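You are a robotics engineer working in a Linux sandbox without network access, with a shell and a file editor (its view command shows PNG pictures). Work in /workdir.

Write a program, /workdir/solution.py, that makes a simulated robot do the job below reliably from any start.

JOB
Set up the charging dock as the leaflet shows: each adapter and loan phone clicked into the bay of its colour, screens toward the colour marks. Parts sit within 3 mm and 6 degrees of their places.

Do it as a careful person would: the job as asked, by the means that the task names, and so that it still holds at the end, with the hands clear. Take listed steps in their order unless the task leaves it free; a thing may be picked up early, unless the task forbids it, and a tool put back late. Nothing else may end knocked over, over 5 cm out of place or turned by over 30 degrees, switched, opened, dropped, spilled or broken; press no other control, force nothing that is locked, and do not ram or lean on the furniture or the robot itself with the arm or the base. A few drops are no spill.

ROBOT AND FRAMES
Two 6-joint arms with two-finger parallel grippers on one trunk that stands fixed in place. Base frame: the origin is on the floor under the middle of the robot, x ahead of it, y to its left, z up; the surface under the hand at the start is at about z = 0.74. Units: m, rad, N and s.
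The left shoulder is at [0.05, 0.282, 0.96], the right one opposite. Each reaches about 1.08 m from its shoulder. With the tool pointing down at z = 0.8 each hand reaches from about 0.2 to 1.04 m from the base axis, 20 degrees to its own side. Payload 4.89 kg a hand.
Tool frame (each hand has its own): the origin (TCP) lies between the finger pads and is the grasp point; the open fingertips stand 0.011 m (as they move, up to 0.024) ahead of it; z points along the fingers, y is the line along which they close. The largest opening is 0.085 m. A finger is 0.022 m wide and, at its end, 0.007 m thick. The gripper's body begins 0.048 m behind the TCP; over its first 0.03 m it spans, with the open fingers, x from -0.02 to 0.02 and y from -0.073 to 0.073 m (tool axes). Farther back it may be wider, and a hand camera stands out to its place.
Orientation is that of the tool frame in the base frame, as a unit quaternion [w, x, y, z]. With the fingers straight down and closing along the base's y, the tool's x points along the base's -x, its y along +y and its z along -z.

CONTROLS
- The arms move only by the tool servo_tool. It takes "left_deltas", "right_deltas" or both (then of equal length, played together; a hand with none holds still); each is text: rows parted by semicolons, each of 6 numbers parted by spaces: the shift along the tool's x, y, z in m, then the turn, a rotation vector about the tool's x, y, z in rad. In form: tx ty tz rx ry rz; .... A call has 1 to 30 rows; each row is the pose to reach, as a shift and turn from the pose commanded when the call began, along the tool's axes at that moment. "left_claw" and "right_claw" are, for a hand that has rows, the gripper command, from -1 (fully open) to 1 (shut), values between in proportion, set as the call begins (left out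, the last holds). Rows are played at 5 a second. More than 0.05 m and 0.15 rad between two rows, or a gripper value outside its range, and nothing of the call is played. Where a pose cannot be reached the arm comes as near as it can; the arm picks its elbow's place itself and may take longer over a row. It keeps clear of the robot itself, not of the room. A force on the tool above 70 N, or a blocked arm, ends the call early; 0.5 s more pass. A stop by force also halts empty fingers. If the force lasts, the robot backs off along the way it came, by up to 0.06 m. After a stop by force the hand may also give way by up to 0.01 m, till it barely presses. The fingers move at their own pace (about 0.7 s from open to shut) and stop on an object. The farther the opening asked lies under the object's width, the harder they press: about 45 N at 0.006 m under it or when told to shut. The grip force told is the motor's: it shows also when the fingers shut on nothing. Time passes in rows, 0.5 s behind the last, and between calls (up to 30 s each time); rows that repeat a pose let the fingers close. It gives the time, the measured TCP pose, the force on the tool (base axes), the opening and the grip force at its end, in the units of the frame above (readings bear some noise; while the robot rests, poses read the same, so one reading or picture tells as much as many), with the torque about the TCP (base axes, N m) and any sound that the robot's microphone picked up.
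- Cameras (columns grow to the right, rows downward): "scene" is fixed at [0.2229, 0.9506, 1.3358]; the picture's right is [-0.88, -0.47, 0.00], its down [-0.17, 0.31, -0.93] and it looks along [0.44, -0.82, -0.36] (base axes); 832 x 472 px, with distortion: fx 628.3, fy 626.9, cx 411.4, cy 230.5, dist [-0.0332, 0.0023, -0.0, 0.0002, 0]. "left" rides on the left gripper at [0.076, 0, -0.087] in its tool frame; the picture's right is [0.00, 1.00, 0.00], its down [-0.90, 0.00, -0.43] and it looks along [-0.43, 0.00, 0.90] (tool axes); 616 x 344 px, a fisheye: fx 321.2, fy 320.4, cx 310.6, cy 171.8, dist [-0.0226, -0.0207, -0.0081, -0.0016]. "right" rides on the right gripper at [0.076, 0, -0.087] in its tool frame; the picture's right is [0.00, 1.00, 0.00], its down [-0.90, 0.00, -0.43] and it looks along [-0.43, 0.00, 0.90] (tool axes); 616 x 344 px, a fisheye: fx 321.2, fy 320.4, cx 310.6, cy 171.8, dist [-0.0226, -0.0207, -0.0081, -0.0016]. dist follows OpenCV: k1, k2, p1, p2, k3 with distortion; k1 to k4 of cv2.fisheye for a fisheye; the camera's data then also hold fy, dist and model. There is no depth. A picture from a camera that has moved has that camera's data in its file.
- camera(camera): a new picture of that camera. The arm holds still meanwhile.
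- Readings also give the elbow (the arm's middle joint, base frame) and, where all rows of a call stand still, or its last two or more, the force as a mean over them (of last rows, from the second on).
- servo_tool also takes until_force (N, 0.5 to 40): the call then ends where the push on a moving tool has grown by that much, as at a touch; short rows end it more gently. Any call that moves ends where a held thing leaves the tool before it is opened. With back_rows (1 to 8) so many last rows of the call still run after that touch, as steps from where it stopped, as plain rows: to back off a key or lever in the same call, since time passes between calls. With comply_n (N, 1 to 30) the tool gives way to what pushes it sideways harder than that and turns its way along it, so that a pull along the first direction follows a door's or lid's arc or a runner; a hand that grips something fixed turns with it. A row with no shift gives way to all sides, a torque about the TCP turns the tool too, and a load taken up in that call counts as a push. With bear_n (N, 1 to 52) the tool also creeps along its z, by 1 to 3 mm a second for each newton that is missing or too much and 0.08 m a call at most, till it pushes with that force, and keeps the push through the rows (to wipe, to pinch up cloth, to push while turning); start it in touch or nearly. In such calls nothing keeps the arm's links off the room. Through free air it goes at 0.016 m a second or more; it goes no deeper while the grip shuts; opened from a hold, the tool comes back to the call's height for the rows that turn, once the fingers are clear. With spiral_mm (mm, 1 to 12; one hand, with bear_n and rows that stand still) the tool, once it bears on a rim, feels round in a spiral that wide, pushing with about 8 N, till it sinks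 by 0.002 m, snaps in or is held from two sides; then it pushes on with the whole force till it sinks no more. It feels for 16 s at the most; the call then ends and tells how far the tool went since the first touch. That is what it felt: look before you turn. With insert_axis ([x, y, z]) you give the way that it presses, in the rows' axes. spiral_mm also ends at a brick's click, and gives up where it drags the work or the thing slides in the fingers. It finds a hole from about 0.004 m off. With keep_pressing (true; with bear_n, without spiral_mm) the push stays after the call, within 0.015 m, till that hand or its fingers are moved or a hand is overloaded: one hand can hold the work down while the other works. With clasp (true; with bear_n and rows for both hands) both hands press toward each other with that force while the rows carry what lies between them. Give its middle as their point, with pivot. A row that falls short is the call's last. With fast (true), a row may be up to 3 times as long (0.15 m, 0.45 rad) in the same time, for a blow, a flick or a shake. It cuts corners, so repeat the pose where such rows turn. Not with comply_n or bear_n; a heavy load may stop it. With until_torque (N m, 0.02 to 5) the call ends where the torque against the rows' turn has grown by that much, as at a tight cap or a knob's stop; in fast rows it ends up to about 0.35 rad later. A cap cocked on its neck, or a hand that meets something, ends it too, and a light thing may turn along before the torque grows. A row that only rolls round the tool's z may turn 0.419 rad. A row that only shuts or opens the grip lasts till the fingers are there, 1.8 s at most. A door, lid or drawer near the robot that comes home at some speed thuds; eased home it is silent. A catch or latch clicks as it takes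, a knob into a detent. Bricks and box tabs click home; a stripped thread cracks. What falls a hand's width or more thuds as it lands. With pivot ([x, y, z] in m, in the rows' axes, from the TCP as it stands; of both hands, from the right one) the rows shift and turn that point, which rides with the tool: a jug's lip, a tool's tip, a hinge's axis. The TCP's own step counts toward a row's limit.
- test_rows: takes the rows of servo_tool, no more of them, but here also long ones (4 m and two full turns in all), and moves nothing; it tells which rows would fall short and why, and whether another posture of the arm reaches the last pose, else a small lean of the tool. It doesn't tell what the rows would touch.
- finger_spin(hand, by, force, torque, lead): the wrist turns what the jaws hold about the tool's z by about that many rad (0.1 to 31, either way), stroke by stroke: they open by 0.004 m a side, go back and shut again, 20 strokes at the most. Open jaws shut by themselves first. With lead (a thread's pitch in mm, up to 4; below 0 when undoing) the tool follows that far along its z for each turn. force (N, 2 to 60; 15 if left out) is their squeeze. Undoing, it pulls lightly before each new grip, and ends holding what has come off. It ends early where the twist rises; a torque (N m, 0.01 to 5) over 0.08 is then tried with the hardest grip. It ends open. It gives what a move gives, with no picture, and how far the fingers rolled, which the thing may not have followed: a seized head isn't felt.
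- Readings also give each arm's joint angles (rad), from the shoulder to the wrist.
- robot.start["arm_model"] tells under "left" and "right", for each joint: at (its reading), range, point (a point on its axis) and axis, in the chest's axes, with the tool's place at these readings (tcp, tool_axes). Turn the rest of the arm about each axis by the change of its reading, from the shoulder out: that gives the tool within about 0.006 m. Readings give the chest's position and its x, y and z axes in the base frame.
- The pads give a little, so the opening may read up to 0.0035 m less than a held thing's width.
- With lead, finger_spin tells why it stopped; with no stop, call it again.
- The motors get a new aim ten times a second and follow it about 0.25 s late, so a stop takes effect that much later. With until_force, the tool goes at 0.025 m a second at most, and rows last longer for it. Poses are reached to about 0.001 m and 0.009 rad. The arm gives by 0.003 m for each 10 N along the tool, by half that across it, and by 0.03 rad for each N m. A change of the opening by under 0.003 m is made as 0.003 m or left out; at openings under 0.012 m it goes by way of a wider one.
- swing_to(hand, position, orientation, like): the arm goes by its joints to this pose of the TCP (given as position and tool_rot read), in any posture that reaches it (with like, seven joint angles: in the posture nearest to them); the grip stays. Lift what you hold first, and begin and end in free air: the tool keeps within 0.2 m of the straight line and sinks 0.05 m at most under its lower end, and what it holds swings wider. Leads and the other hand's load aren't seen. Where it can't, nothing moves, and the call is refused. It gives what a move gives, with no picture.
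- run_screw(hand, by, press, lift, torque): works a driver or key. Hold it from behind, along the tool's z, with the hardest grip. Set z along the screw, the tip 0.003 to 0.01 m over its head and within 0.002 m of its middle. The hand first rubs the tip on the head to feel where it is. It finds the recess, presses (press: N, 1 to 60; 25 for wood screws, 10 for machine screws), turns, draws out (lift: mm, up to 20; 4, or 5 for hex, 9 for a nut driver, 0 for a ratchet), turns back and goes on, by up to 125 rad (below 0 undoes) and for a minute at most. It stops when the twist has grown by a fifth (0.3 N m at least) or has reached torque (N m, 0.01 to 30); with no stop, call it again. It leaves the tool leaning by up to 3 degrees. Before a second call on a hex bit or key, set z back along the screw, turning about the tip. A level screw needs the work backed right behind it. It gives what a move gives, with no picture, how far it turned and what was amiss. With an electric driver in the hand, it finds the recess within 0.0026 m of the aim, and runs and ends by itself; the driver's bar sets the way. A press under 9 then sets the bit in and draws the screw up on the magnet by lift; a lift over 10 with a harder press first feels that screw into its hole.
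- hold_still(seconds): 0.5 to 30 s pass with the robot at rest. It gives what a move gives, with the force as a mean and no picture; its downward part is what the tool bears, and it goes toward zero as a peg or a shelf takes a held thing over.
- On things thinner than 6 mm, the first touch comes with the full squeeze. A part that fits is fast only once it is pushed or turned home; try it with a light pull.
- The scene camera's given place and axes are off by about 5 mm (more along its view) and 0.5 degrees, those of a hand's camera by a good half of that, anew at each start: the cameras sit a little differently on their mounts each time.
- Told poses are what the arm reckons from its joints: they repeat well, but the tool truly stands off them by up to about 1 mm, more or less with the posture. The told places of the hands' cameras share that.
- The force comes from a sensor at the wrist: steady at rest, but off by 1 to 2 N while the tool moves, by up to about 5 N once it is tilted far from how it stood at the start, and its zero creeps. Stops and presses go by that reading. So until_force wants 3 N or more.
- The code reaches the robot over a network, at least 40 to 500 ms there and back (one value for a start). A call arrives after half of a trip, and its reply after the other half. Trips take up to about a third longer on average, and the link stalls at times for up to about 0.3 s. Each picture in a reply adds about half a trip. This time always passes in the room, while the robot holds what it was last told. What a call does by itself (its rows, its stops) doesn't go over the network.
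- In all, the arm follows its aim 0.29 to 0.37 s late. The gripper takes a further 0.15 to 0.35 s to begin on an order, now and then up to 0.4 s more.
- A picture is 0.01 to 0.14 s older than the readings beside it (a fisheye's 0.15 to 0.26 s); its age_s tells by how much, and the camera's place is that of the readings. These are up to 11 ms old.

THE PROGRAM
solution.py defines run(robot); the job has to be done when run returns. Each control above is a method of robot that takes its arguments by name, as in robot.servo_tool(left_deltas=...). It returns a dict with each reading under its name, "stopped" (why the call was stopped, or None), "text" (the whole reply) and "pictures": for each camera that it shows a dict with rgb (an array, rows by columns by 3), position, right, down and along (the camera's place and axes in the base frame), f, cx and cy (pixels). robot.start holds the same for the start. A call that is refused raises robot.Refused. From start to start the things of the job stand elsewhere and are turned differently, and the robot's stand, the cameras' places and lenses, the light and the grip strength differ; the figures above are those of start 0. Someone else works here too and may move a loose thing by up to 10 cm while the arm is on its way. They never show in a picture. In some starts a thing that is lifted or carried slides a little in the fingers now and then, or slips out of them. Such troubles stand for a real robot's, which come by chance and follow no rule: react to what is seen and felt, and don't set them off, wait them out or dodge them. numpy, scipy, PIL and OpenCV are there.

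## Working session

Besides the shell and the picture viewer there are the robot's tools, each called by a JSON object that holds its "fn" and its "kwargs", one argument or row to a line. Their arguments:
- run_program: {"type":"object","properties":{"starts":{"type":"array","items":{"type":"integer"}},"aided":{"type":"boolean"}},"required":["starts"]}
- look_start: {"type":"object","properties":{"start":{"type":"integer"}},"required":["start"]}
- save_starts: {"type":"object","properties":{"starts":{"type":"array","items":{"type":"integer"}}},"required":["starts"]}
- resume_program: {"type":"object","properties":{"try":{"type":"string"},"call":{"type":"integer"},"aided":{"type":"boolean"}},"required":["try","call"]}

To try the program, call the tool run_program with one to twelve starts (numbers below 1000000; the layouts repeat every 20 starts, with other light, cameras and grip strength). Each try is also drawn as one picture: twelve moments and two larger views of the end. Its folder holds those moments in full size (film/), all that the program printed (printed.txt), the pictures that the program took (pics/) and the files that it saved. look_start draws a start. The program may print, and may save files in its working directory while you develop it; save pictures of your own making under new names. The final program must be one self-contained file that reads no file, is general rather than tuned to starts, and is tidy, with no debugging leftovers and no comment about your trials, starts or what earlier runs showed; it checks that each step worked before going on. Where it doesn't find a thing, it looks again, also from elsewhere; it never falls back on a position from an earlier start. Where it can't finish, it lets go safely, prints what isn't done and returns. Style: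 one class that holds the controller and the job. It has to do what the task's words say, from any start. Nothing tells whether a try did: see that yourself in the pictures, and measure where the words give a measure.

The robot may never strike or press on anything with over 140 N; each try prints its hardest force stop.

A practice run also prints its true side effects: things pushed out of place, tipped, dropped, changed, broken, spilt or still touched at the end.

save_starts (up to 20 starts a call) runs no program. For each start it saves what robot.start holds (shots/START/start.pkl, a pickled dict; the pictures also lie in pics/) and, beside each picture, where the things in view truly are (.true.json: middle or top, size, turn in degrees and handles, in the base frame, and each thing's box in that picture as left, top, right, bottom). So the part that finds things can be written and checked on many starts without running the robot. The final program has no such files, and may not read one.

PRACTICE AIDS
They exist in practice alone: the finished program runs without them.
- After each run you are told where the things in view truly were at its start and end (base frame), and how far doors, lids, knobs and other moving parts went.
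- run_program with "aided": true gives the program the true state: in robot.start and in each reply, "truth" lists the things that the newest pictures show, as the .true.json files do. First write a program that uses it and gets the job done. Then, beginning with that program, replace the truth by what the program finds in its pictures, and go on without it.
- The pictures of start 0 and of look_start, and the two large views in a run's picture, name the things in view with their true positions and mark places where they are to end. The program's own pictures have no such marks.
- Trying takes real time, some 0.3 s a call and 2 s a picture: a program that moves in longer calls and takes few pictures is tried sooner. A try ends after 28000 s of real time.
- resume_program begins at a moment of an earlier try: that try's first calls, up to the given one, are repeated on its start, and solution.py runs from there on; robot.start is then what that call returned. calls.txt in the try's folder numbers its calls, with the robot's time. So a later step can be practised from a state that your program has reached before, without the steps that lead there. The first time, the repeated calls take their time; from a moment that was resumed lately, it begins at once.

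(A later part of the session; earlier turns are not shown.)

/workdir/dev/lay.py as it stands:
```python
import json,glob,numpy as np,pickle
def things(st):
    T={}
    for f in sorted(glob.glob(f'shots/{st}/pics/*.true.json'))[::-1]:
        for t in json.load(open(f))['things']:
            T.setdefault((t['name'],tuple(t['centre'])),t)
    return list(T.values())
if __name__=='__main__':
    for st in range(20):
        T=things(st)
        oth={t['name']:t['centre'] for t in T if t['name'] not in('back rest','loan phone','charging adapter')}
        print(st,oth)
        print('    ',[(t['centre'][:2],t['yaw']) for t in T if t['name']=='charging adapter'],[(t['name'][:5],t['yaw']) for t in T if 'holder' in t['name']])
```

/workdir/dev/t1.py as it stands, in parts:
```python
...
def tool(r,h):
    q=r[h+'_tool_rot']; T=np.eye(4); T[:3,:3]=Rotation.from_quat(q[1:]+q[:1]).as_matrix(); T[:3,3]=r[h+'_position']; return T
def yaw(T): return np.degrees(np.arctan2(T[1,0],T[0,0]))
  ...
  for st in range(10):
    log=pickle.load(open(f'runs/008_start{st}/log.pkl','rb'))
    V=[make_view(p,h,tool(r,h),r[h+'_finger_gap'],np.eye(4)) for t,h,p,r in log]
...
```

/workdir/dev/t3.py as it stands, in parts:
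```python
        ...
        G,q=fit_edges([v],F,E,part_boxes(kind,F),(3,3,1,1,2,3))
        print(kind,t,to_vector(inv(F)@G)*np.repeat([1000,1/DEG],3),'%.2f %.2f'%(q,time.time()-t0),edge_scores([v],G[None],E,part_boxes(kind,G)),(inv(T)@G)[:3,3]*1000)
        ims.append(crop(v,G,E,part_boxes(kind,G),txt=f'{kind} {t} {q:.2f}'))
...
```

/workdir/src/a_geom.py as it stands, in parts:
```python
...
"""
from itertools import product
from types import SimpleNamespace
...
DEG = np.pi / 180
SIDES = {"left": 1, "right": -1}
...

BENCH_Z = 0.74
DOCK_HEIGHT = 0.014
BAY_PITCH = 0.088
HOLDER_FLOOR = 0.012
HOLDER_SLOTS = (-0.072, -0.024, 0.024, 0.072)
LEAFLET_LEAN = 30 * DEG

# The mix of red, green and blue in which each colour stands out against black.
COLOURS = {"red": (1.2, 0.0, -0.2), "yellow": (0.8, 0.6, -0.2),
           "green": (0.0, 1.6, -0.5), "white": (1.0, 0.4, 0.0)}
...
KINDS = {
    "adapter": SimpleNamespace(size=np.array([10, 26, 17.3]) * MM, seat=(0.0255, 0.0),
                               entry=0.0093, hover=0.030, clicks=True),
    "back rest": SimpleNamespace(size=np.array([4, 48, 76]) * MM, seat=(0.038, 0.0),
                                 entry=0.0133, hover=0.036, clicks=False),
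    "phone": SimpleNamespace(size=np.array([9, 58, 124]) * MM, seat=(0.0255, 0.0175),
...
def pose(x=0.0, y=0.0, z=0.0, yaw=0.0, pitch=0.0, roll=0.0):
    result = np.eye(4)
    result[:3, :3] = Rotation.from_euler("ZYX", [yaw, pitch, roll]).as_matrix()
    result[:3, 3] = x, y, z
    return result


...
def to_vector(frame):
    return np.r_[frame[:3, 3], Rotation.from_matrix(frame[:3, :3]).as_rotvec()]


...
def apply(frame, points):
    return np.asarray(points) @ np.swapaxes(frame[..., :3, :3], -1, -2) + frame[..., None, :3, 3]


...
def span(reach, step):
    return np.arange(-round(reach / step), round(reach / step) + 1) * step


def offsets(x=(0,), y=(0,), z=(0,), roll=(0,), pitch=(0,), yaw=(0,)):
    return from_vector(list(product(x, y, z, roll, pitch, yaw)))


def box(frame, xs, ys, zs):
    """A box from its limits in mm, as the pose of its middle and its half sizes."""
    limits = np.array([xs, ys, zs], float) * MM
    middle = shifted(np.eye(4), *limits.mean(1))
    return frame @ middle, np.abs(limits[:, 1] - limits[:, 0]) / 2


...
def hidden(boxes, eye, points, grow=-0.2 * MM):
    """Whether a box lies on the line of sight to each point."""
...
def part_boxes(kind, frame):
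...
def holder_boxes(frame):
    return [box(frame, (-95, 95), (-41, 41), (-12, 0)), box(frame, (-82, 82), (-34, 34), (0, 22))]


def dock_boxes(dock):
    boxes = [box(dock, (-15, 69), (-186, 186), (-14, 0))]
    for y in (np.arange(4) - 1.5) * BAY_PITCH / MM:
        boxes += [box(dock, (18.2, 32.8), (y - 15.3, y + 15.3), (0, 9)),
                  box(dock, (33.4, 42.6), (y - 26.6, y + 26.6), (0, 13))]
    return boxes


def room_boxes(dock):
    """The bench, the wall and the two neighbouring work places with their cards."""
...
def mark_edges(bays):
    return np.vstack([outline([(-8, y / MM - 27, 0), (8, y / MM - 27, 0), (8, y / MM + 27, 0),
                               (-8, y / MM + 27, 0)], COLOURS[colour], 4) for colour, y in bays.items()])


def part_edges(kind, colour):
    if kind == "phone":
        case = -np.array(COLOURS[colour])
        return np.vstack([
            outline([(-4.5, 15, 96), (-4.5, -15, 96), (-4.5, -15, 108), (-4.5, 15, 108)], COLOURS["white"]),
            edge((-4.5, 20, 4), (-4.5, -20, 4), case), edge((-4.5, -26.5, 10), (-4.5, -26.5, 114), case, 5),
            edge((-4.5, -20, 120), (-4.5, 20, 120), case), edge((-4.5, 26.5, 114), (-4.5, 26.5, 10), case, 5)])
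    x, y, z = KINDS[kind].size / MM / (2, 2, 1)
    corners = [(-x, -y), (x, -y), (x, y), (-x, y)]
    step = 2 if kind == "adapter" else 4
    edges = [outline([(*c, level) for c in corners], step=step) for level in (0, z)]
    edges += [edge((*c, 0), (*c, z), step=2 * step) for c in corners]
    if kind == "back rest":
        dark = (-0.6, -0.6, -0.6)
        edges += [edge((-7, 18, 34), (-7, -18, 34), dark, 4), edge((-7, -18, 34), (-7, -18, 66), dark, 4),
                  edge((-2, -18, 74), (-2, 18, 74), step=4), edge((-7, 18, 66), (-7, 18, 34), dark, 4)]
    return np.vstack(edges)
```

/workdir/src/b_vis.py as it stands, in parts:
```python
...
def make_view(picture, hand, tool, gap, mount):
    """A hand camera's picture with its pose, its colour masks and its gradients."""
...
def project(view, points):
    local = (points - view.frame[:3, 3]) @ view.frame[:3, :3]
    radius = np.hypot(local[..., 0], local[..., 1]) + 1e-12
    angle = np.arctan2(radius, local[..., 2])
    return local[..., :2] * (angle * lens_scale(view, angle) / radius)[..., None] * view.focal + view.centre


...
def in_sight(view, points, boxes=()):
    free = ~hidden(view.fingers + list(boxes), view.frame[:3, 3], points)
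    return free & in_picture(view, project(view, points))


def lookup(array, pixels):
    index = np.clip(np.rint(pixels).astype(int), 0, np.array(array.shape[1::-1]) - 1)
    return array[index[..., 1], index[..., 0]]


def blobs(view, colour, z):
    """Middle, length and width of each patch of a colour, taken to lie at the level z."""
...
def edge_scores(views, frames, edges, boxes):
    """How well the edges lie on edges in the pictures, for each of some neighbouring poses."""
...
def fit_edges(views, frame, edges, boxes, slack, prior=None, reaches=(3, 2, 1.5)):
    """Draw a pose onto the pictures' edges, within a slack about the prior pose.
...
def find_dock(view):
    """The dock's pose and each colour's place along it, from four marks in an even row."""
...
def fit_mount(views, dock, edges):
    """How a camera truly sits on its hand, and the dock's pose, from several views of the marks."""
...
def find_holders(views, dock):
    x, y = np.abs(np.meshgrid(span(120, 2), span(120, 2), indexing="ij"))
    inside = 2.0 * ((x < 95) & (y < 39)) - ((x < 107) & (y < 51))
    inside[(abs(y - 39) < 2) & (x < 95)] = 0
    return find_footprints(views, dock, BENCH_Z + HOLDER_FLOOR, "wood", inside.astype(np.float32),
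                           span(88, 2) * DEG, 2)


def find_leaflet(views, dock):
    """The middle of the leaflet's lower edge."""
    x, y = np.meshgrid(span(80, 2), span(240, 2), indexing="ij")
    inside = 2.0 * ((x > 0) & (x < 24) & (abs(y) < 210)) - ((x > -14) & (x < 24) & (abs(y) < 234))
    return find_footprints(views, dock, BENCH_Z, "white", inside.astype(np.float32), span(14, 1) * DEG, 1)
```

View /workdir/dev/a.png

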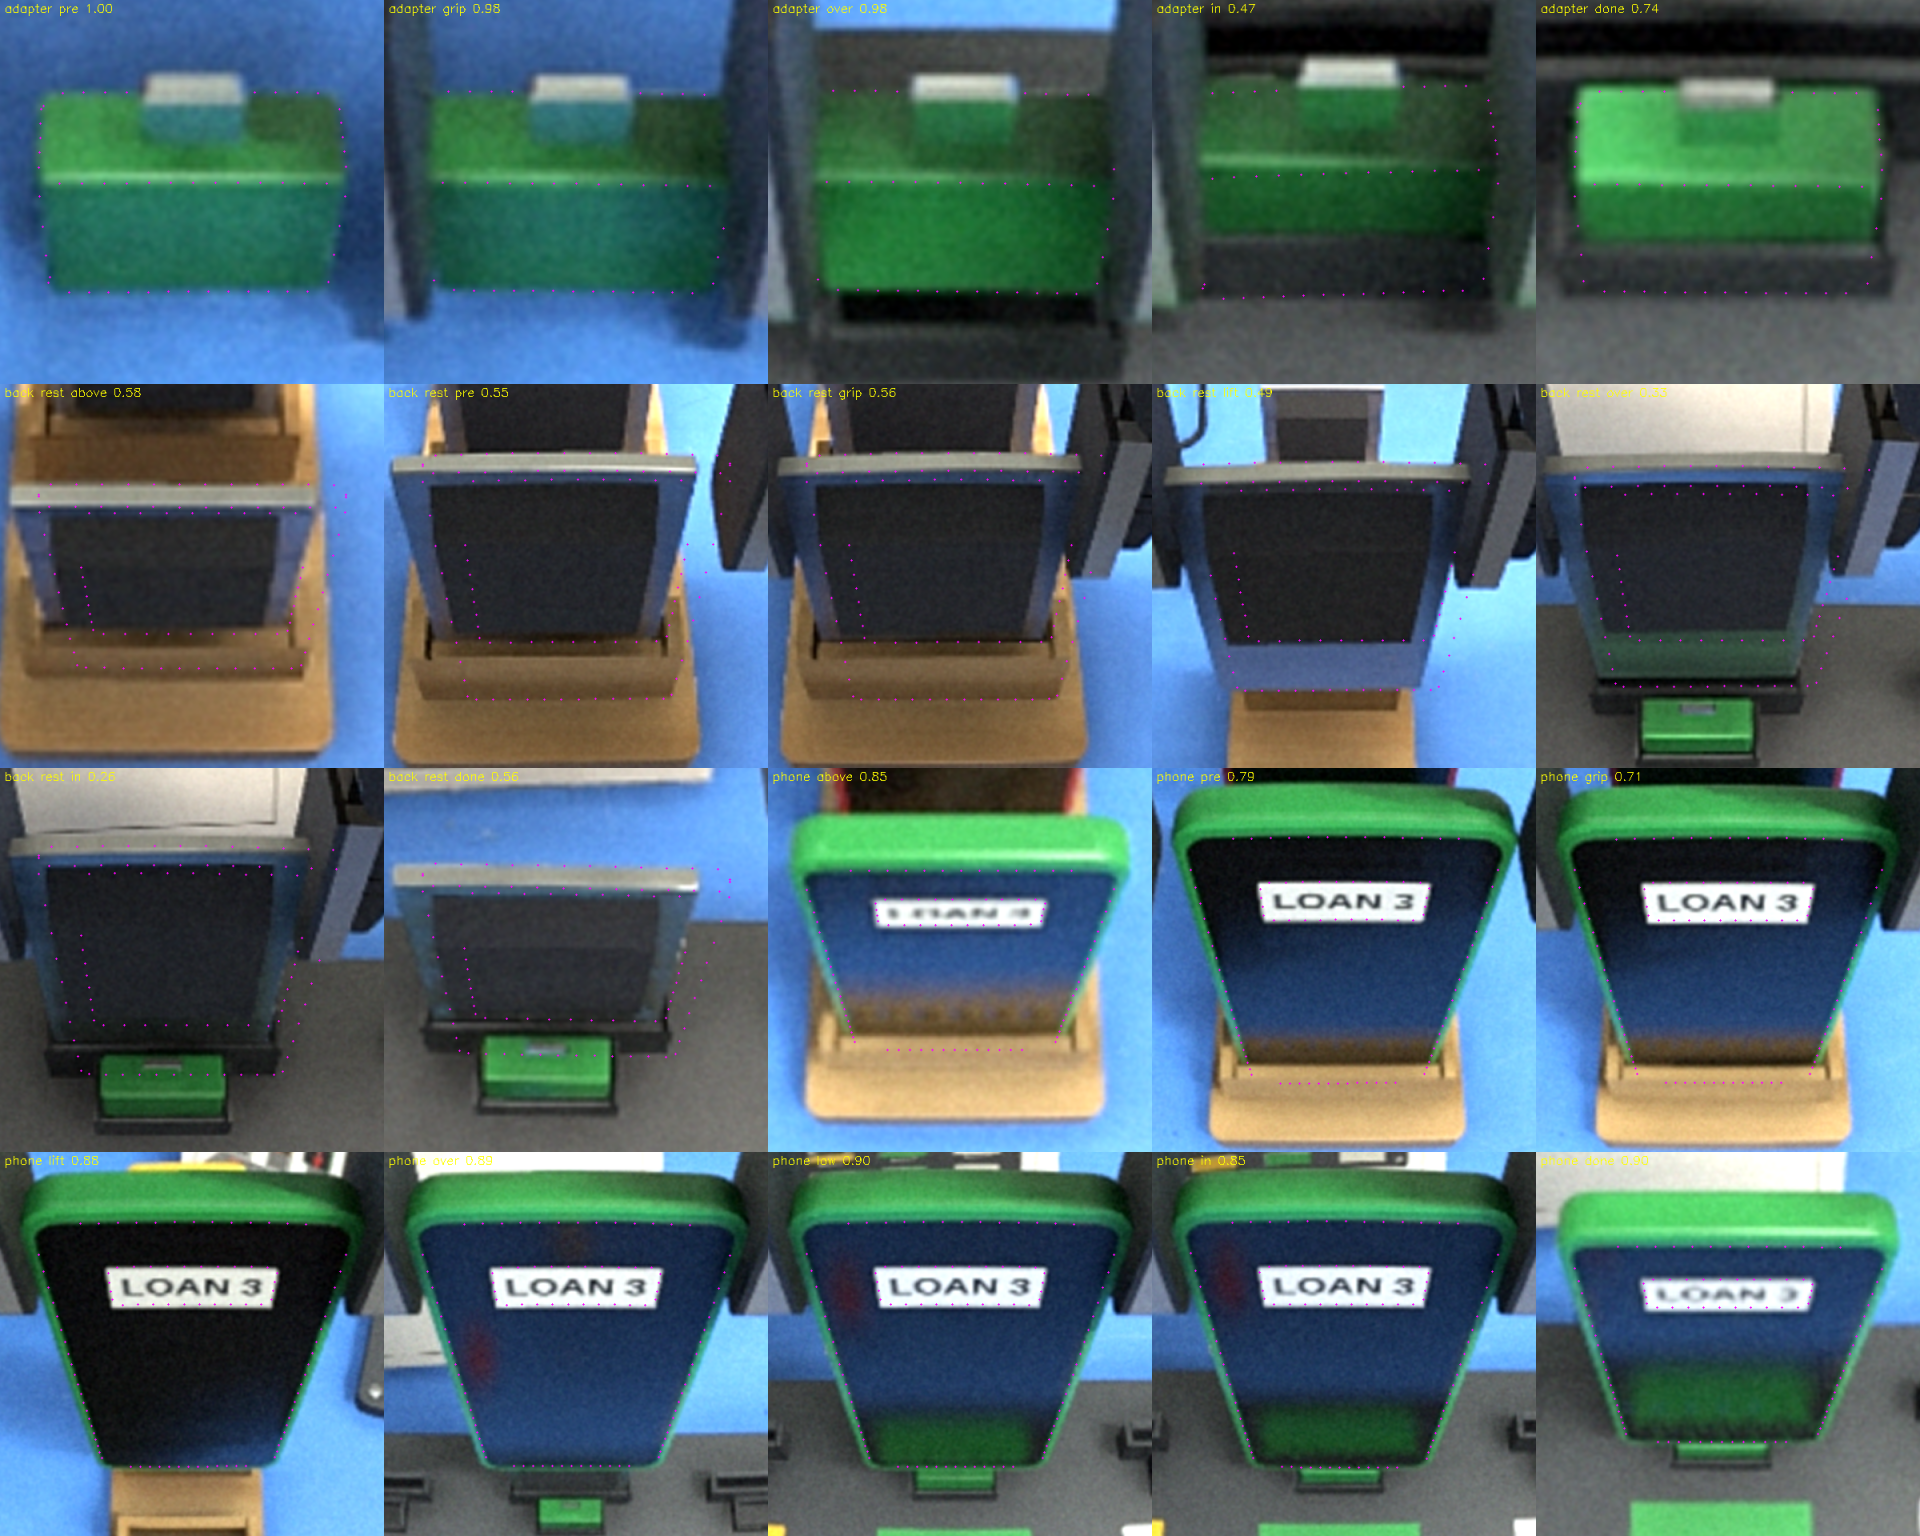

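```bash
cd /workdir && cat > dev/t2.py <<'E'
import sys; sys.path.insert(0,'dev')
from t1 import *
log4=pickle.load(open('runs/004_start12/log.pkl','rb'))
V=[make_view(p,h,tool(r,h),r[h+'_finger_gap'],np.eye(4)) for t,h,p,r in log4]
D=[find_dock(v) for v in V]; dock,bays=[d for d in D if d][-1]
for v,d in zip(V,D): print(v.hand,v.tool[:3,3],round(yaw(v.tool)),d and d[0][:3,3])
M={}
for h in SIDES:
    M[h],d,e=fit_mount([v for v,dd in zip(V,D) if v.hand==h],dock,mark_edges(bays)); print(h,to_vector(M[h])*1000,d[:3,3]*1000,e)
dock=d
pickle.dump((M,dock,bays),open('dev/m12.pkl','wb'))
E
python dev/t2.py; python dev/t3.py
```

```text
left [0.779 0.01  0.891] -180 [ 0.788 -0.004  0.754]
left [0.814 0.07  0.819] 180 [ 0.788 -0.006  0.754]
left [ 0.814 -0.05   0.818] -180 [ 0.787 -0.002  0.754]
left [ 0.824 -0.017  0.816] -180 [ 0.787 -0.002  0.754]
left [0.783 0.009 0.813] 180 [ 0.787 -0.003  0.754]
left [0.796 0.051 0.793] 180 None
left [0.802 0.002 0.845] -134 None
left [0.811 0.009 0.827] -90 None
left [0.81  0.032 0.807] -90 None
left [ 0.81  -0.043  0.936] -90 None
left [0.803 0.016 0.845] 134 None
left [0.81  0.011 0.828] 90 None
left [0.809 0.063 0.936] 90 [0.786 0.001 0.754]
left [ 0.711 -0.046  0.812] -161 None
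left [ 0.695 -0.051  0.796] -161 None
left [ 0.708 -0.055  0.813] 109 None
left [0.709 0.269 0.946] -162 [ 0.79  -0.01   0.754]
left [0.617 0.239 0.91 ] -162 None
left [0.7   0.266 0.963] -162 [ 0.79  -0.01   0.754]
left [0.733 0.266 0.963] -72 None
left [0.752 0.204 0.915] -72 None
right [0.779 0.01  0.891] 180 [0.791 0.    0.754]
right [0.813 0.07  0.819] -180 [0.791 0.001 0.754]
right [ 0.813 -0.051  0.819] 180 [0.791 0.    0.754]
right [ 0.827 -0.011  0.815] 180 [0.79  0.001 0.754]
right [0.783 0.01  0.814] 180 [0.791 0.001 0.754]
right [0.802 0.002 0.846] -134 None
right [0.81  0.    0.845] -90 None
right [0.803 0.017 0.845] 134 None
right [0.81  0.02  0.846] 90 None
right [ 0.721 -0.262  0.896] 168 None
right [ 0.646 -0.248  0.85 ] 168 None
right [ 0.705 -0.259  0.932] 168 [ 0.79  -0.001  0.754]
right [ 0.745 -0.266  0.895] 78 None
right [ 0.73  -0.231  0.859] 78 None
left [ 2.281  0.45   5.924 -4.004  1.432  2.566] [789.252  -0.418 754.032] 0.2721853825468241
right [-0.157 -0.751 -2.016  0.143  2.876  0.996] [789.342   0.972 754.702] 0.18436204957343985
adapter pre [ 1.028 -0.55  -0.728  0.023 -0.417  0.28 ] 1.00 0.00 [0.534] [-5.63  -0.704 35.638]
adapter grip [ 0.914 -0.236 -0.559  0.041 -1.033 -0.828] 0.95 0.00 [0.458] [-5.836  0.556 35.464]
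adapter over [ 0.709 -0.201 -0.288  0.004 -0.518 -1.175] 0.98 0.00 [0.445] [-5.307  0.56  34.887]
adapter in [ 0.734 -0.161  0.102  0.059  0.005 -1.041] 0.67 0.00 [0.31] [-5.421  0.782 34.928]
adapter done [-0.309 -0.305 -0.224  0.001  0.619 -0.279] 0.80 0.00 [0.452] [-4.162 -0.447 59.092]
back rest above [-1.172  1.426 -0.365 -0.079  0.933 -0.166] 0.77 0.01 [0.47] [  2.034   0.087 148.151]
back rest pre [ 0.474  1.521 -0.436 -0.083 -0.405 -0.31 ] 0.71 0.01 [0.48] [ 0.374  0.172 77.741]
back rest grip [ 0.706  1.128 -0.269 -0.042 -0.296  0.322] 0.64 0.00 [0.414] [ 0.673  0.493 77.868]
back rest lift [ 1.65   1.253 -0.415 -0.103 -0.97  -0.347] 0.68 0.01 [0.55] [-0.318  0.395 77.73 ]
back rest over [ 2.158  1.294 -1.238 -0.425 -1.153 -0.034] 0.70 0.00 [0.39] [-1.216  0.015 79.037]
back rest in [ 0.98   1.509 -0.412  0.251  0.424 -0.432] 0.56 0.00 [0.327] [ 0.688  0.406 77.609]
back rest done [-0.73   1.095 -0.659 -0.158  0.366 -0.609] 0.76 0.00 [0.398] [  0.928   0.64  122.957]
phone above [ 0.649 -0.857 -0.449 -0.23  -0.046 -0.264] 0.85 0.00 [0.551] [  0.473  -1.116 189.747]
phone pre [ 0.077 -0.316 -0.625 -0.128  0.18   0.113] 0.80 0.01 [0.581] [  0.644   0.087 119.824]
phone grip [ 0.211 -0.301 -0.302 -0.291  0.035 -0.203] 0.71 0.00 [0.564] [  0.811   0.266 119.899]
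phone lift [ 0.307 -0.892 -0.617 -0.109  0.201 -0.154] 0.88 0.01 [0.675] [  0.056   0.134 119.717]
phone over [ 0.14  -0.313  0.294 -0.129 -0.083 -0.142] 0.90 0.00 [0.663] [  0.339   0.048 119.806]
phone low [-0.22  -0.637  0.194 -0.121  0.101 -0.224] 0.90 0.00 [0.655] [  0.5    -0.076 119.805]
phone in [-0.251 -0.336  0.087 -0.119  0.045 -0.209] 0.88 0.00 [0.67] [  0.77    0.365 120.011]
phone done [ 0.136 -0.422 -1.026 -0.076 -0.073 -0.07 ] 0.90 0.00 [0.671] [ -1.904   0.142 167.02 ]
```

```bash
cd /workdir && sed -n '/^def run/,$p' runs/006_start12/solution.py && cat runs/006_start12/printed.txt | cut -c1-220 | head -60 && python - <<'E'
import pickle
for s in range(20):
    d=pickle.load(open(f'/workdir/shots/{s}/start.pkl','rb'))
    print(s,d['left_position'],d['right_position'],d['chest position'],d['left_tool_rot'])
E
python --version; python -c "import scipy,numpy,cv2;print(scipy.__version__,numpy.__version__,cv2.__version__)"; nproc
```

```text
def run(robot):
    b = Base(robot); h='left'
    log=[]
    def pic(h,tag):
        p=b.pic(h); log.append((tag,h,p,{k:v for k,v in b.last.items() if k.startswith(('left','right','truth'))}))
    def aim(h,t,off):
        for i in range(4):
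            p,R=b.pose(h); e=t-(p+R@off); print('  e',np.round(e*1000,2),b.last[h+'_tool_rot'])
            if np.abs(e[:2]).max()<0.0002: break
            b.rel(h,[np.r_[R.T@e*0.8,0,0,0]]*2)
    b.move(h,[0.7,0.1,1.0],DOWN)
    b.move(h,[0.6,0.3,1.05],DOWN)
    h='right'
    R=rz(np.radians(-12))@ry(-0.015)@DOWN
    c=np.array([0.675,-0.254,0.828-0.02+0.0216])+R@[-0.002,0.0015,0]
    b.move(h,c+[0,0,0.07],R,claw=claw(0.06)); pic(h,'above')
    b.move(h,c,R,hold=1); pic(h,'pre')
    b.rel(h,[Z],claw=1); b.show(h,'grip'); pic(h,'grip')
    b.move(h,c+[0,0,0.03],R,step=0.01); b.show(h,'lift')
    b.move(h,c+[0,0,0.11],R); b.show(h,'lift'); pic(h,'lift')
    t=np.array([0.7893+0.038,-0.0431,0.7549+0.056+0.0216])
    b.move(h,t+[0,0,0.1],DOWN)
    b.move(h,t+[0,0,0.02],DOWN,hold=1); 
    aim(h,t+[0,0,0.017-0.0776],[0,0,0.0776]); pic(h,'over')
    b.rel(h,[[0,0,0.001*i,0,0,0] for i in range(1,21)],until_force=5); b.show(h,'touch')
    b.rel(h,[Z]*8,bear_n=12); b.show(h,'bear')
    b.rel(h,[Z]*8,bear_n=28); b.show(h,'bear')
    pic(h,'in')
    b.rel(h,[Z],claw=claw(0.058)); b.show(h,'open')
    b.move(h,t+[0,0,0.06],DOWN); pic(h,'done')
    b.move(h,[0.55,-0.4,1.05],DOWN)
    h='left'
    R=rz(np.radians(18))@DOWN
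    c=np.array([0.664,0.254,0.876-0.025+0.02])
    b.move(h,c+[0,0,0.07],R,claw=claw(0.07)); pic(h,'above')
    b.move(h,c,R,hold=1); pic(h,'pre')
    b.rel(h,[Z],claw=1); b.show(h,'grip'); pic(h,'grip')
    b.move(h,c+[0,0,0.03],R,step=0.01); b.show(h,'lift')
    b.move(h,c+[0,0,0.14],R); b.show(h,'lift'); pic(h,'lift')
    t=np.array([0.7892+0.0255,-0.0444,0.7544+0.017+0.119])
    b.move(h,t+[0,0,0.12],DOWN); pic(h,'high')
    b.move(h,t+[0,0,0.065],DOWN,hold=1); 
    aim(h,t+[0,0,0.065-0.119],[0,0,0.119]); pic(h,'over')
    b.rel(h,[[0,0,0.005*i,0,0,0] for i in range(1,12)],until_force=5); b.show(h,'down'); pic(h,'low')
    aim(h,t+[0,0,0.010-0.119],[0,0,0.119]); pic(h,'over')
    b.rel(h,[[0,0,0.001*i,0,0,0] for i in range(1,14)],until_force=5); b.show(h,'touch')
    b.rel(h,[Z]*8,bear_n=12); b.show(h,'bear')
    b.rel(h,[Z]*8,bear_n=28); b.show(h,'bear')
    pic(h,'in')
    b.rel(h,[[0,0,-0.0005*i,0,0,0] for i in range(1,8)],until_force=4); b.show(h,'pull')
    b.rel(h,[Z],claw=claw(0.068)); b.show(h,'open')
    b.move(h,t+[0,0,0.06],DOWN); pic(h,'done')
    print([t for t in b.last['truth'] if abs(t['centre'][1]+.044)<.02])
    pickle.dump(log,open('log.pkl','wb'))
grip 87.7 [0.6777, -0.2529, 0.8296] [-0.1, 0.0, 0.0] [-0.01, 0.0, -0.02] 0.0481 34.8 None []
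lift 89.8 [0.678, -0.2531, 0.8597] [0.0, 0.0, -0.8] [0.0, 0.0, -0.02] 0.0481 34.8 None []
lift 91.2 [0.6767, -0.2526, 0.9393] [-0.3, 0.1, -0.3] [-0.03, -0.03, -0.01] 0.0481 34.6 None []
  e [-0.54  1.01 -3.5 ] [-0.001, 0.002, 1.0, -0.002]
  e [ 0.56  0.81 -0.6 ] [-0.001, 0.002, 1.0, -0.002]
  e [-0.14 -0.39 -0.2 ] [-0.001, 0.002, 1.0, -0.002]
  e [-0.14 -0.39 -0.3 ] [-0.001, 0.002, 1.0, -0.002]
touch 106.1 [0.828, -0.0432, 0.8316] [-1.1, -0.8, 3.8] [0.08, -0.02, 0.01] 0.0481 34.5 None []
bear 108.6 [0.8283, -0.0431, 0.8315] [-3.0, -1.7, 12.3] [0.11, 0.12, -0.06] 0.0481 34.5 None []
bear 111.1 [0.8287, -0.0429, 0.8312] [-2.7, -1.2, 27.6] [0.02, 0.1, -0.06] 0.0481 34.9 None []
open 113.7 [0.8289, -0.0429, 0.8314] [-0.8, -0.4, -0.1] [0.05, -0.11, 0.0] 0.058 0.0 None []
grip 125.5 [0.6644, 0.2539, 0.8716] [0.4, -0.1, 0.1] [0.05, 0.05, 0.01] 0.058 34.1 None []
lift 127.5 [0.6636, 0.2537, 0.8999] [0.5, 0.4, -0.9] [-0.06, 0.07, -0.01] 0.058 34.5 None []
lift 129.0 [0.6637, 0.2539, 1.0111] [0.1, -0.5, -1.4] [0.08, 0.02, -0.02] 0.058 34.7 None []
  e [-0.28  0.06 -0.4 ] [0.002, -0.001, 1.0, 0.001]
  e [-0.48  0.06  0.1 ] [0.002, -0.001, 1.0, 0.001]
  e [ 0.22 -0.54  0.5 ] [0.002, -0.001, 1.0, 0.001]
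  e [ 0.42 -0.54 -0.2 ] [0.002, -0.001, 1.0, 0.001]
down 143.4 [0.8148, -0.0448, 0.9] [0.5, -0.5, -1.1] [0.08, 0.08, 0.01] 0.058 35.0 None []
  e [-0.58  0.16  0.4 ] [0.002, -0.001, 1.0, 0.001]
  e [ 0.32 -0.24 -0.2 ] [0.002, -0.001, 1.0, 0.001]
  e [ 0.42 -0.24 -0.1 ] [0.002, -0.001, 1.0, 0.001]
  e [-0.68  0.56  0.3 ] [0.002, -0.001, 1.0, 0.001]
touch 153.0 [0.8149, -0.0444, 0.8928] [0.0, -0.1, 0.7] [0.06, -0.03, 0.0] 0.058 34.7 stopped in row 12 (left hand): the force on the tool changed by as much as was asked; the commanded pose now lies on the row's line, as
bear 155.5 [0.8147, -0.0446, 0.8926] [1.3, -0.2, 10.2] [0.04, -0.09, 0.0] 0.058 34.6 None []
bear 158.0 [0.8148, -0.0447, 0.8911] [-0.3, 1.1, 27.4] [0.02, 0.16, 0.01] 0.058 35.3 None ['heard: snap']
pull 160.7 [0.8146, -0.0449, 0.8911] [0.8, 0.9, 19.9] [0.15, 0.04, -0.01] 0.058 34.5 None []
open 163.3 [0.8148, -0.0446, 0.8913] [0.2, 0.1, 0.3] [0.01, 0.02, -0.01] 0.0684 0.0 None []
[{'name': 'back rest', 'centre': [0.825, -0.044, 0.792], 'size': [0.048, 0.009, 0.076], 'yaw': -90.0, 'tilt': 0, 'foot_top_z': [0.754, 0.83]}, {'name': 'charging adapter', 'centre': [0.648, -0.048, 0.752], 'size': [0.026
0 [0.6527, 0.2417, 1.0504] [0.601, -0.2884, 1.0266] [-0.0, -0.0, 0.9601] [0.0, 0.0, 1.0, 0.0]
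1 [0.5594, 0.2271, 1.0913] [0.5097, -0.2329, 1.0523] [-0.0, -0.0002, 0.9599] [0.0, 0.0, 1.0, -0.001]
2 [0.5505, 0.26, 1.0472] [0.5339, -0.171, 1.0273] [0.0002, -0.0001, 0.9601] [0.0, 0.0, 1.0, 0.0]
3 [0.6336, 0.231, 1.0462] [0.5305, -0.3264, 1.0027] [-0.0001, -0.0, 0.9599] [0.0, 0.0, 1.0, 0.0]
4 [0.5328, 0.1723, 0.987] [0.5799, -0.4541, 1.0029] [-0.0, 0.0, 0.9598] [-0.001, 0.001, 1.0, 0.0]
5 [0.5784, 0.3082, 1.0437] [0.549, -0.1135, 1.0474] [-0.0001, 0.0, 0.9601] [0.0, 0.0, 1.0, 0.0]
6 [0.5136, 0.224, 1.0944] [0.4041, -0.5942, 1.0651] [-0.0001, 0.0, 0.96] [0.001, 0.0, 1.0, -0.001]
7 [0.5362, 0.2631, 1.036] [0.6862, -0.2702, 1.0282] [0.0002, -0.0002, 0.96] [0.0, 0.0, 1.0, 0.0]
8 [0.5398, 0.1513, 1.0755] [0.6544, -0.4659, 1.0109] [-0.0, -0.0, 0.96] [0.0, 0.0, 1.0, 0.0]
9 [0.5398, 0.1526, 1.0355] [0.6605, -0.4159, 1.0281] [0.0002, 0.0, 0.96] [0.001, -0.001, 1.0, 0.0]
10 [0.6194, 0.1528, 1.0363] [0.5492, -0.3918, 1.0644] [0.0, 0.0001, 0.96] [0.001, 0.0, 1.0, 0.001]
11 [0.5263, 0.1924, 1.0648] [0.6076, -0.3471, 1.0886] [-0.0002, -0.0, 0.9599] [0.0, 0.0, 1.0, 0.0]
12 [0.6381, 0.2349, 1.0147] [0.5112, -0.2293, 1.087] [0.0, 0.0001, 0.9599] [0.0, -0.001, 1.0, -0.002]
13 [0.6526, 0.4108, 1.0056] [0.6973, -0.2892, 1.0149] [0.0, 0.0002, 0.9602] [0.0, 0.001, 1.0, 0.0]
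14 [0.6399, 0.2046, 1.0684] [0.6943, -0.371, 1.063] [0.0, 0.0, 0.9599] [-0.001, 0.0, 1.0, 0.0]
15 [0.685, 0.3002, 1.0657] [0.5363, -0.1621, 1.0143] [-0.0001, 0.0, 0.96] [0.0, 0.001, 1.0, 0.0]
16 [0.6263, 0.2787, 1.04] [0.6534, -0.292, 1.0541] [-0.0, -0.0001, 0.9601] [0.0, 0.0, 1.0, 0.0]
17 [0.6051, 0.0943, 0.9904] [0.5804, -0.3441, 1.0333] [-0.0002, -0.0002, 0.9601] [0.0, 0.0, 1.0, 0.0]
18 [0.6886, 0.324, 1.0146] [0.5892, -0.2371, 1.0808] [0.0, -0.0, 0.9601] [0.0, 0.0, 1.0, 0.0]
19 [0.5669, 0.2218, 1.0047] [0.6801, -0.3463, 1.0196] [-0.0, -0.0001, 0.96] [0.0, 0.0, 1.0, 0.0]
Python 3.13.15
1.16.1 2.3.5 4.12.0
2
```

```bash
cd /workdir && cat >> src/b_vis.py <<'E'

def search(views, part, tries, boxes):
    """The best of some poses round the part's own."""
    frames = part.frame @ tries
    boxes = boxes + part_boxes(part.kind, part.frame)
    return frames[np.argmax(edge_scores(views, frames, part_edges(part.kind, part.colour), boxes))]


def fit_part(views, part, frame, boxes, slack, prior=None):
    edges = part_edges(part.kind, part.colour)
    return fit_edges(views, frame, edges, boxes + part_boxes(part.kind, frame), slack, prior)


def colour_share(views, part, boxes):
    """How much of the part's top shows the part's colour."""
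    top = np.array(list(product((-0.2, 0.2), (-0.38, -0.28, 0.28, 0.38), [1]))) * KINDS[part.kind].size
    points = apply(part.frame, top)
    hits = np.concatenate([lookup(view.masks[part.colour], project(view, points))[in_sight(view, points, boxes)]
                           for view in views])
    return hits.sum() / max(len(hits), 4)


def new_part(kind, colour, frame):
    return SimpleNamespace(kind=kind, colour=colour, frame=frame, bay=None)
E
sed -i 's/^from itertools import product/from functools import cache\nfrom itertools import product/; s/^def part_edges/@cache\ndef part_edges/' src/a_geom.py
cat > dev/t4.py <<'E'
import sys,os; sys.path.insert(0,'dev')
from t1 import *
from lay import things
def load(st):
    f=f'dev/cal{st}.pk'
    log=pickle.load(open(f'runs/008_start{st}/log.pkl','rb'))
    if not os.path.exists(f):
        V=[make_view(p,h,tool(r,h),r[h+'_finger_gap'],np.eye(4)) for t,h,p,r in log]
        D=[find_dock(v) for v in V]; dock,bays=[d for d in D if d][-1]; M={}
        for h in SIDES: M[h],d,e=fit_mount([v for v in V if v.hand==h],dock,mark_edges(bays))
        pickle.dump((M,d,bays,find_holders(V,d),find_leaflet(V,d)),open(f,'wb'))
    M,dock,bays,H,L=pickle.load(open(f,'rb'))
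    return [make_view(p,h,tool(r,h),r[h+'_finger_gap'],M[h]) for t,h,p,r in log],dock,bays,H,L
if __name__=='__main__':
  for st in range(0,10,2):
    V,dock,bays,H,L=load(st); t0=time.time()
    for h in H:
        for x in HOLDER_SLOTS:
            F=h@pose(x)
            sh=[colour_share(V,new_part('phone',c,F),[]) for c in COLOURS]
            p=new_part('back rest',None,F); B=holder_boxes(h)+sum([part_boxes('back rest',h@pose(xx)) for xx in HOLDER_SLOTS if xx!=x],[])
            G=search(V,p,offsets(span(.004,.001),span(.003,.0015)),B); G,q=fit_part(V,p,G,B,(2,2,.5,.5,1,2))
            p2=new_part('back rest',None,F@pose(.024)); G2=search(V,p2,offsets(span(.004,.001),span(.003,.0015)),B); _,q2=fit_part(V,p,G2,B,(2,2,.5,.5,1,2))
            print(st,np.array(sh),'%.2f %.2f'%(q,q2),to_vector(inv(F)@G)*np.repeat([1000,1/DEG],3),edge_scores(V,G[None],part_edges('back rest',None),B+part_boxes('back rest',G)),edge_scores(V,G2[None],part_edges('back rest',None),B+part_boxes('back rest',G2)))
    print(time.time()-t0)
E
python dev/t4.py
```

```text
0 [0. 0. 0. 0.] 0.73 0.26 [ 0.285  1.499 -0.141 -0.033 -0.886  0.03 ] [0.532] [0.167]
0 [0.    0.    0.    0.095] 0.74 0.31 [-0.648  1.007 -0.184  0.033 -0.401 -0.322] [0.514] [0.17]
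0 [0. 0. 0. 0.] 0.70 0.28 [-0.456  0.413 -0.331  0.005 -0.492 -1.119] [0.518] [0.146]
0 [0. 0. 0. 0.] 0.65 0.13 [ 0.177  0.257 -0.4    0.083 -0.987 -1.129] [0.538] [0.11]
0 [0.    0.    0.958 0.   ] 0.35 0.28 [ 0.256  4.531  0.152 -0.079  0.939  1.633] [0.294] [0.194]
0 [0.958 0.    0.    0.   ] 0.36 0.33 [-1.258  3.558  0.075  0.024  1.921  2.218] [0.303] [0.236]
0 [0. 0. 0. 1.] 0.34 0.43 [ 3.619 -3.315  0.14   0.013  0.477 -1.581] [0.345] [0.283]
0 [0.    0.923 0.    0.   ] 0.34 0.36 [ 3.38  -3.279  0.535 -0.087  0.636 -2.669] [0.304] [0.26]
0.5237090587615967
2 [0. 0. 0. 0.] 0.79 0.29 [ 0.835  0.117 -0.181 -0.177 -0.936 -0.808] [0.524] [0.141]
2 [0. 0. 0. 0.] 0.71 0.26 [ 0.372 -0.699 -0.209 -0.11  -0.435 -0.522] [0.417] [0.162]
2 [0.    0.    0.    0.077] 0.78 0.28 [ 0.579 -0.888 -0.219 -0.036 -0.563 -0.904] [0.462] [0.144]
2 [0.    0.    0.    0.069] 0.75 0.27 [ 1.094 -1.583 -0.544 -0.03  -1.041 -1.046] [0.506] [0.174]
2 [0. 0. 1. 0.] 0.42 0.28 [-1.231 -2.993  0.157 -0.007 -1.294 -0.165] [0.359] [0.185]
2 [0.955 0.    0.    0.   ] 0.36 0.32 [-0.78   4.021  0.016 -0.17   1.046 -0.49 ] [0.348] [0.219]
2 [0. 0. 0. 1.] 0.38 0.33 [ 0.662  2.799  0.016  0.075  0.552 -3.211] [0.379] [0.23]
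2 [0.    0.938 0.    0.062] 0.40 0.37 [ 0.278 -0.507  0.039  0.258  1.562 -1.671] [0.344] [0.328]
0.47958850860595703
4 [0. 0. 0. 0.] 0.73 0.28 [ 2.553 -1.952 -0.251 -0.123 -0.816  0.689] [0.487] [0.193]
4 [0. 0. 0. 0.] 0.74 0.32 [ 3.192 -1.305 -1.02  -0.145 -1.038  0.645] [0.479] [0.199]
4 [0.    0.    0.    0.036] 0.66 0.32 [ 1.437 -0.991 -0.844 -0.118  0.655  0.611] [0.502] [0.162]
4 [0. 0. 0. 0.] 0.60 0.26 [ 3.847 -0.973 -0.798 -0.217 -1.064  0.814] [0.48] [0.166]
4 [0.    0.    0.917 0.   ] 0.44 0.38 [-2.327 -3.082  0.125  0.049 -0.273  4.491] [0.317] [0.286]
4 [0.963 0.    0.    0.   ] 0.43 0.33 [ 5.249  1.066  0.122 -0.119  0.058  0.519] [0.292] [0.275]
4 [0.    0.    0.    0.966] 0.33 0.35 [ 1.028 -3.731 -0.176  0.09   0.404  0.268] [0.29] [0.308]
4 [0.    0.926 0.    0.037] 0.34 0.45 [ 4.431  0.236  0.172 -0.297  0.484 -2.106] [0.285] [0.355]
0.5556826591491699
6 [0. 0. 0. 0.] 0.62 0.24 [ 1.803 -0.913 -0.63   0.057 -0.602 -0.293] [0.516] [0.181]
6 [0. 0. 0. 0.] 0.62 0.27 [ 2.134 -0.903 -0.288  0.039 -1.105 -0.093] [0.469] [0.195]
6 [0.    0.    0.    0.042] 0.66 0.21 [ 0.646 -1.962 -0.121 -0.014 -0.314 -0.316] [0.487] [0.153]
6 [0.   0.   0.   0.19] 0.70 0.12 [-1.216 -1.503 -0.007 -0.109  0.589 -0.949] [0.507] [0.095]
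6 [0.    0.    0.958 0.   ] 0.34 0.32 [-2.862  2.876  0.006  0.088  1.134 -1.66 ] [0.297] [0.179]
6 [1. 0. 0. 0.] 0.40 0.36 [-2.298  1.808 -0.279 -0.238  0.15  -0.311] [0.312] [0.254]
6 [0. 0. 0. 1.] 0.42 0.43 [ 4.537  4.017  0.004 -0.071  0.485  1.929] [0.382] [0.265]
6 [0. 1. 0. 0.] 0.37 0.29 [ 5.076  3.319 -0.129 -0.051  0.107  2.368] [0.365] [0.237]
0.5334982872009277
8 [0.    0.    0.933 0.   ] 0.36 0.30 [-4.587  2.68   0.063 -0.17   0.009  1.129] [0.262] [0.198]
8 [0.679 0.    0.    0.   ] 0.44 0.32 [ 2.63  -3.714 -0.032 -0.069  0.214 -0.415] [0.324] [0.226]
8 [0.    0.    0.    0.792] 0.46 0.34 [ 2.224 -2.992  0.207 -0.148 -1.084  0.817] [0.35] [0.221]
8 [0.    0.708 0.    0.25 ] 0.43 0.34 [ 2.657 -1.394  0.146  0.011  0.696  0.632] [0.336] [0.292]
8 [0. 0. 0. 0.] 0.62 0.19 [-0.166 -0.654 -0.096 -0.173 -0.679  0.531] [0.468] [0.146]
8 [0. 0. 0. 0.] 0.68 0.30 [-0.5   -0.482 -0.213 -0.142 -0.622  0.537] [0.46] [0.166]
8 [0. 0. 0. 0.] 0.68 0.25 [-0.934  0.157 -0.326  0.031 -0.525  0.797] [0.435] [0.15]
8 [0. 0. 0. 0.] 0.66 0.15 [-2.237  0.3   -0.349  0.01   0.081  0.833] [0.428] [0.115]
0.5399322509765625
```

```bash
cd /workdir && cat >> src/b_vis.py <<'E'


def find_racked(views, holder):
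    """The phones and back rests that stand in a holder."""
    slots = [holder @ pose(x) for x in HOLDER_SLOTS]
    for slot in slots:
        phone = max((new_part("phone", colour, slot) for colour in COLOURS),
                    key=lambda part: colour_share(views, part, []))
        part = phone if colour_share(views, phone, []) > 0.5 else new_part("back rest", None, slot)
        boxes = holder_boxes(holder) + [part_boxes(part.kind, other)[0] for other in slots if other is not slot]
        frame = search(views, part, offsets(span(0.005, 0.001), span(0.0045, 0.0015)), boxes)
        part.frame, quality = fit_part(views, part, frame, boxes, STANDING)
        if quality > GOOD_FIT:
            yield part


def find_adapter(views, colour, dock, boxes):
    """The adapter of this colour that is loose on the bench, or None."""
    spots, best = [], (1.1, None)
    for view in views:
        for middle, length, width in blobs(view, colour, BENCH_Z + 0.011):
            if (0.012 < length < 0.05 and 0.005 < width < 0.036 and abs(middle[1] - dock[1, 3]) < BENCH_HALF
                    and not hidden(boxes, view.frame[:3, 3], middle[None])[0]
                    and all(norm(middle - spot) > 0.006 for spot in spots)):
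                spots.append(middle)
    tries = offsets(span(0.006, 0.0015), span(0.006, 0.0015))
    for x, y, _ in spots:
        parts = [new_part("adapter", colour, pose(x, y, BENCH_Z, yaw)) for yaw in np.arange(0, 180, 15) * DEG]
        if max(colour_share(views, part, boxes) for part in parts[::3]) < 0.3:
            continue
        for part in parts:
            part.frame, quality = fit_part(views, part, search(views, part, tries, boxes), boxes, (3, 3, 0.5, 0.2, 0.2, 10))
            score = quality + colour_share(views, part, boxes)
            if score > best[0]:
                best = score, part
    return best
E
cat >> src/a_geom.py <<'E'
E
python - <<'E'
s=open('/workdir/src/a_geom.py').read()
s=s.replace("BENCH_Z = 0.74\n","BENCH_Z = 0.74\nBENCH_HALF = 0.43\n").replace("LEAFLET_LEAN = 30 * DEG\n","LEAFLET_LEAN = 30 * DEG\nGOOD_FIT = 0.5\nSTANDING = (3, 3, 0.5, 0.3, 0.7, 3)\n")
open('/workdir/src/a_geom.py','w').write(s)
E
cat > dev/t5.py <<'E'
import sys; sys.path.insert(0,'dev')
from t4 import *
for st in range(10):
    V,dock,bays,H,L=load(st); t0=time.time()
    P=[p for h in H for p in find_racked(V,h)]
    B=dock_boxes(dock)+room_boxes(dock)+sum([holder_boxes(h) for h in H],[])+sum([part_boxes(p.kind,p.frame) for p in P],[])+[box(L[0]@pose(pitch=LEAFLET_LEAN),(0,4),(-210,210),(0,305))]
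    T=[t for t in things(st) if t['name']=='charging adapter']; s=''
    for c in COLOURS:
        sc,p=find_adapter(V,c,dock,B)
        if p is None: s+=' NONE'; continue
        t=min(T,key=lambda t:norm(t['centre'][:2]-p.frame[:2,3]))
        s+=' | %.2f %.2f %s %.0f'%(sc,colour_share(V,p,B),np.round((p.frame[:2,3]-t['centre'][:2])*1000,1),(yaw(p.frame)-t['yaw'])%180-90)
    print(st,len(P),s,'%.1f'%(time.time()-t0))
E
python dev/t5.py
```

```text
0 8  | 1.64 0.81 [-2.   2.3] -0 | 1.50 0.80 [-2.1  1.7] 1 | 1.66 0.83 [-2.6  2.5] -1 | 1.77 0.98 [-2.3  1.8] -3 3.8
1 8  | 1.42 0.71 [-1.4 -2. ] 2 | 1.28 0.59 [-0.3 -2.3] -3 | 1.64 0.90 [-3.9 -1.6] 1 | 1.82 1.00 [-1.1 -0.4] 0 3.4
2 8  | 1.84 0.97 [-0.9 -2.4] 1 | 1.67 0.75 [ 0.1 -1.4] -0 | 1.76 0.88 [-1.2 -2.6] -1 | 1.91 1.00 [-1.3 -1.9] -1 3.5
3 8  | 1.43 0.76 [-1.5 -4.1] 0 | 1.40 0.59 [-1.1 -2.4] 0 | 1.66 0.81 [-1.1 -2.3] 0 | 1.87 1.00 [-0.9 -1.1] 2 3.8
4 8  | 1.63 0.81 [ 3.1 -0.1] 1 | 1.35 0.61 [ 2.6 -1.9] 4 | 1.24 0.59 [-3.2 -2. ] -5 | 1.42 1.00 [149.9 -18.6] -30 6.5
5 8  | 1.48 0.69 [ 2. -1.] 0 | 1.53 0.78 [-0.1  0.8] -2 | 1.56 0.84 [0.3 0.2] 4 | 1.76 0.92 [ 3.  -0.7] -1 2.6
6 8  | 1.80 0.97 [-3.5 -3.4] -1 | 1.61 0.73 [-3.  -3.3] 1 | 1.63 0.90 [-2.2 -3.3] 4 | 1.89 1.00 [-2.2 -2.7] -1 3.3
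7 8  | 1.33 0.66 [-2.9 -1.3] -2 | 1.41 0.75 [-3.9 -1.1] -1 | 1.35 0.75 [-3.   0.8] 5 | 1.43 0.91 [-3.6 -1.3] -8 4.3
8 8  | 1.20 0.64 [-4.8 -1.7] 0 | 1.21 0.52 [2.7 0.5] 3 NONE | 1.31 0.88 [174.8 -73.7] 30 6.7
9 8  | 1.61 0.70 [ 0.3 -0.9] -1 | 1.61 0.75 [ 0.2 -1.3] 0 | 1.88 0.91 [-0.  -1.3] 0 | 1.83 0.92 [-0.  -0.8] -0 3.3
```

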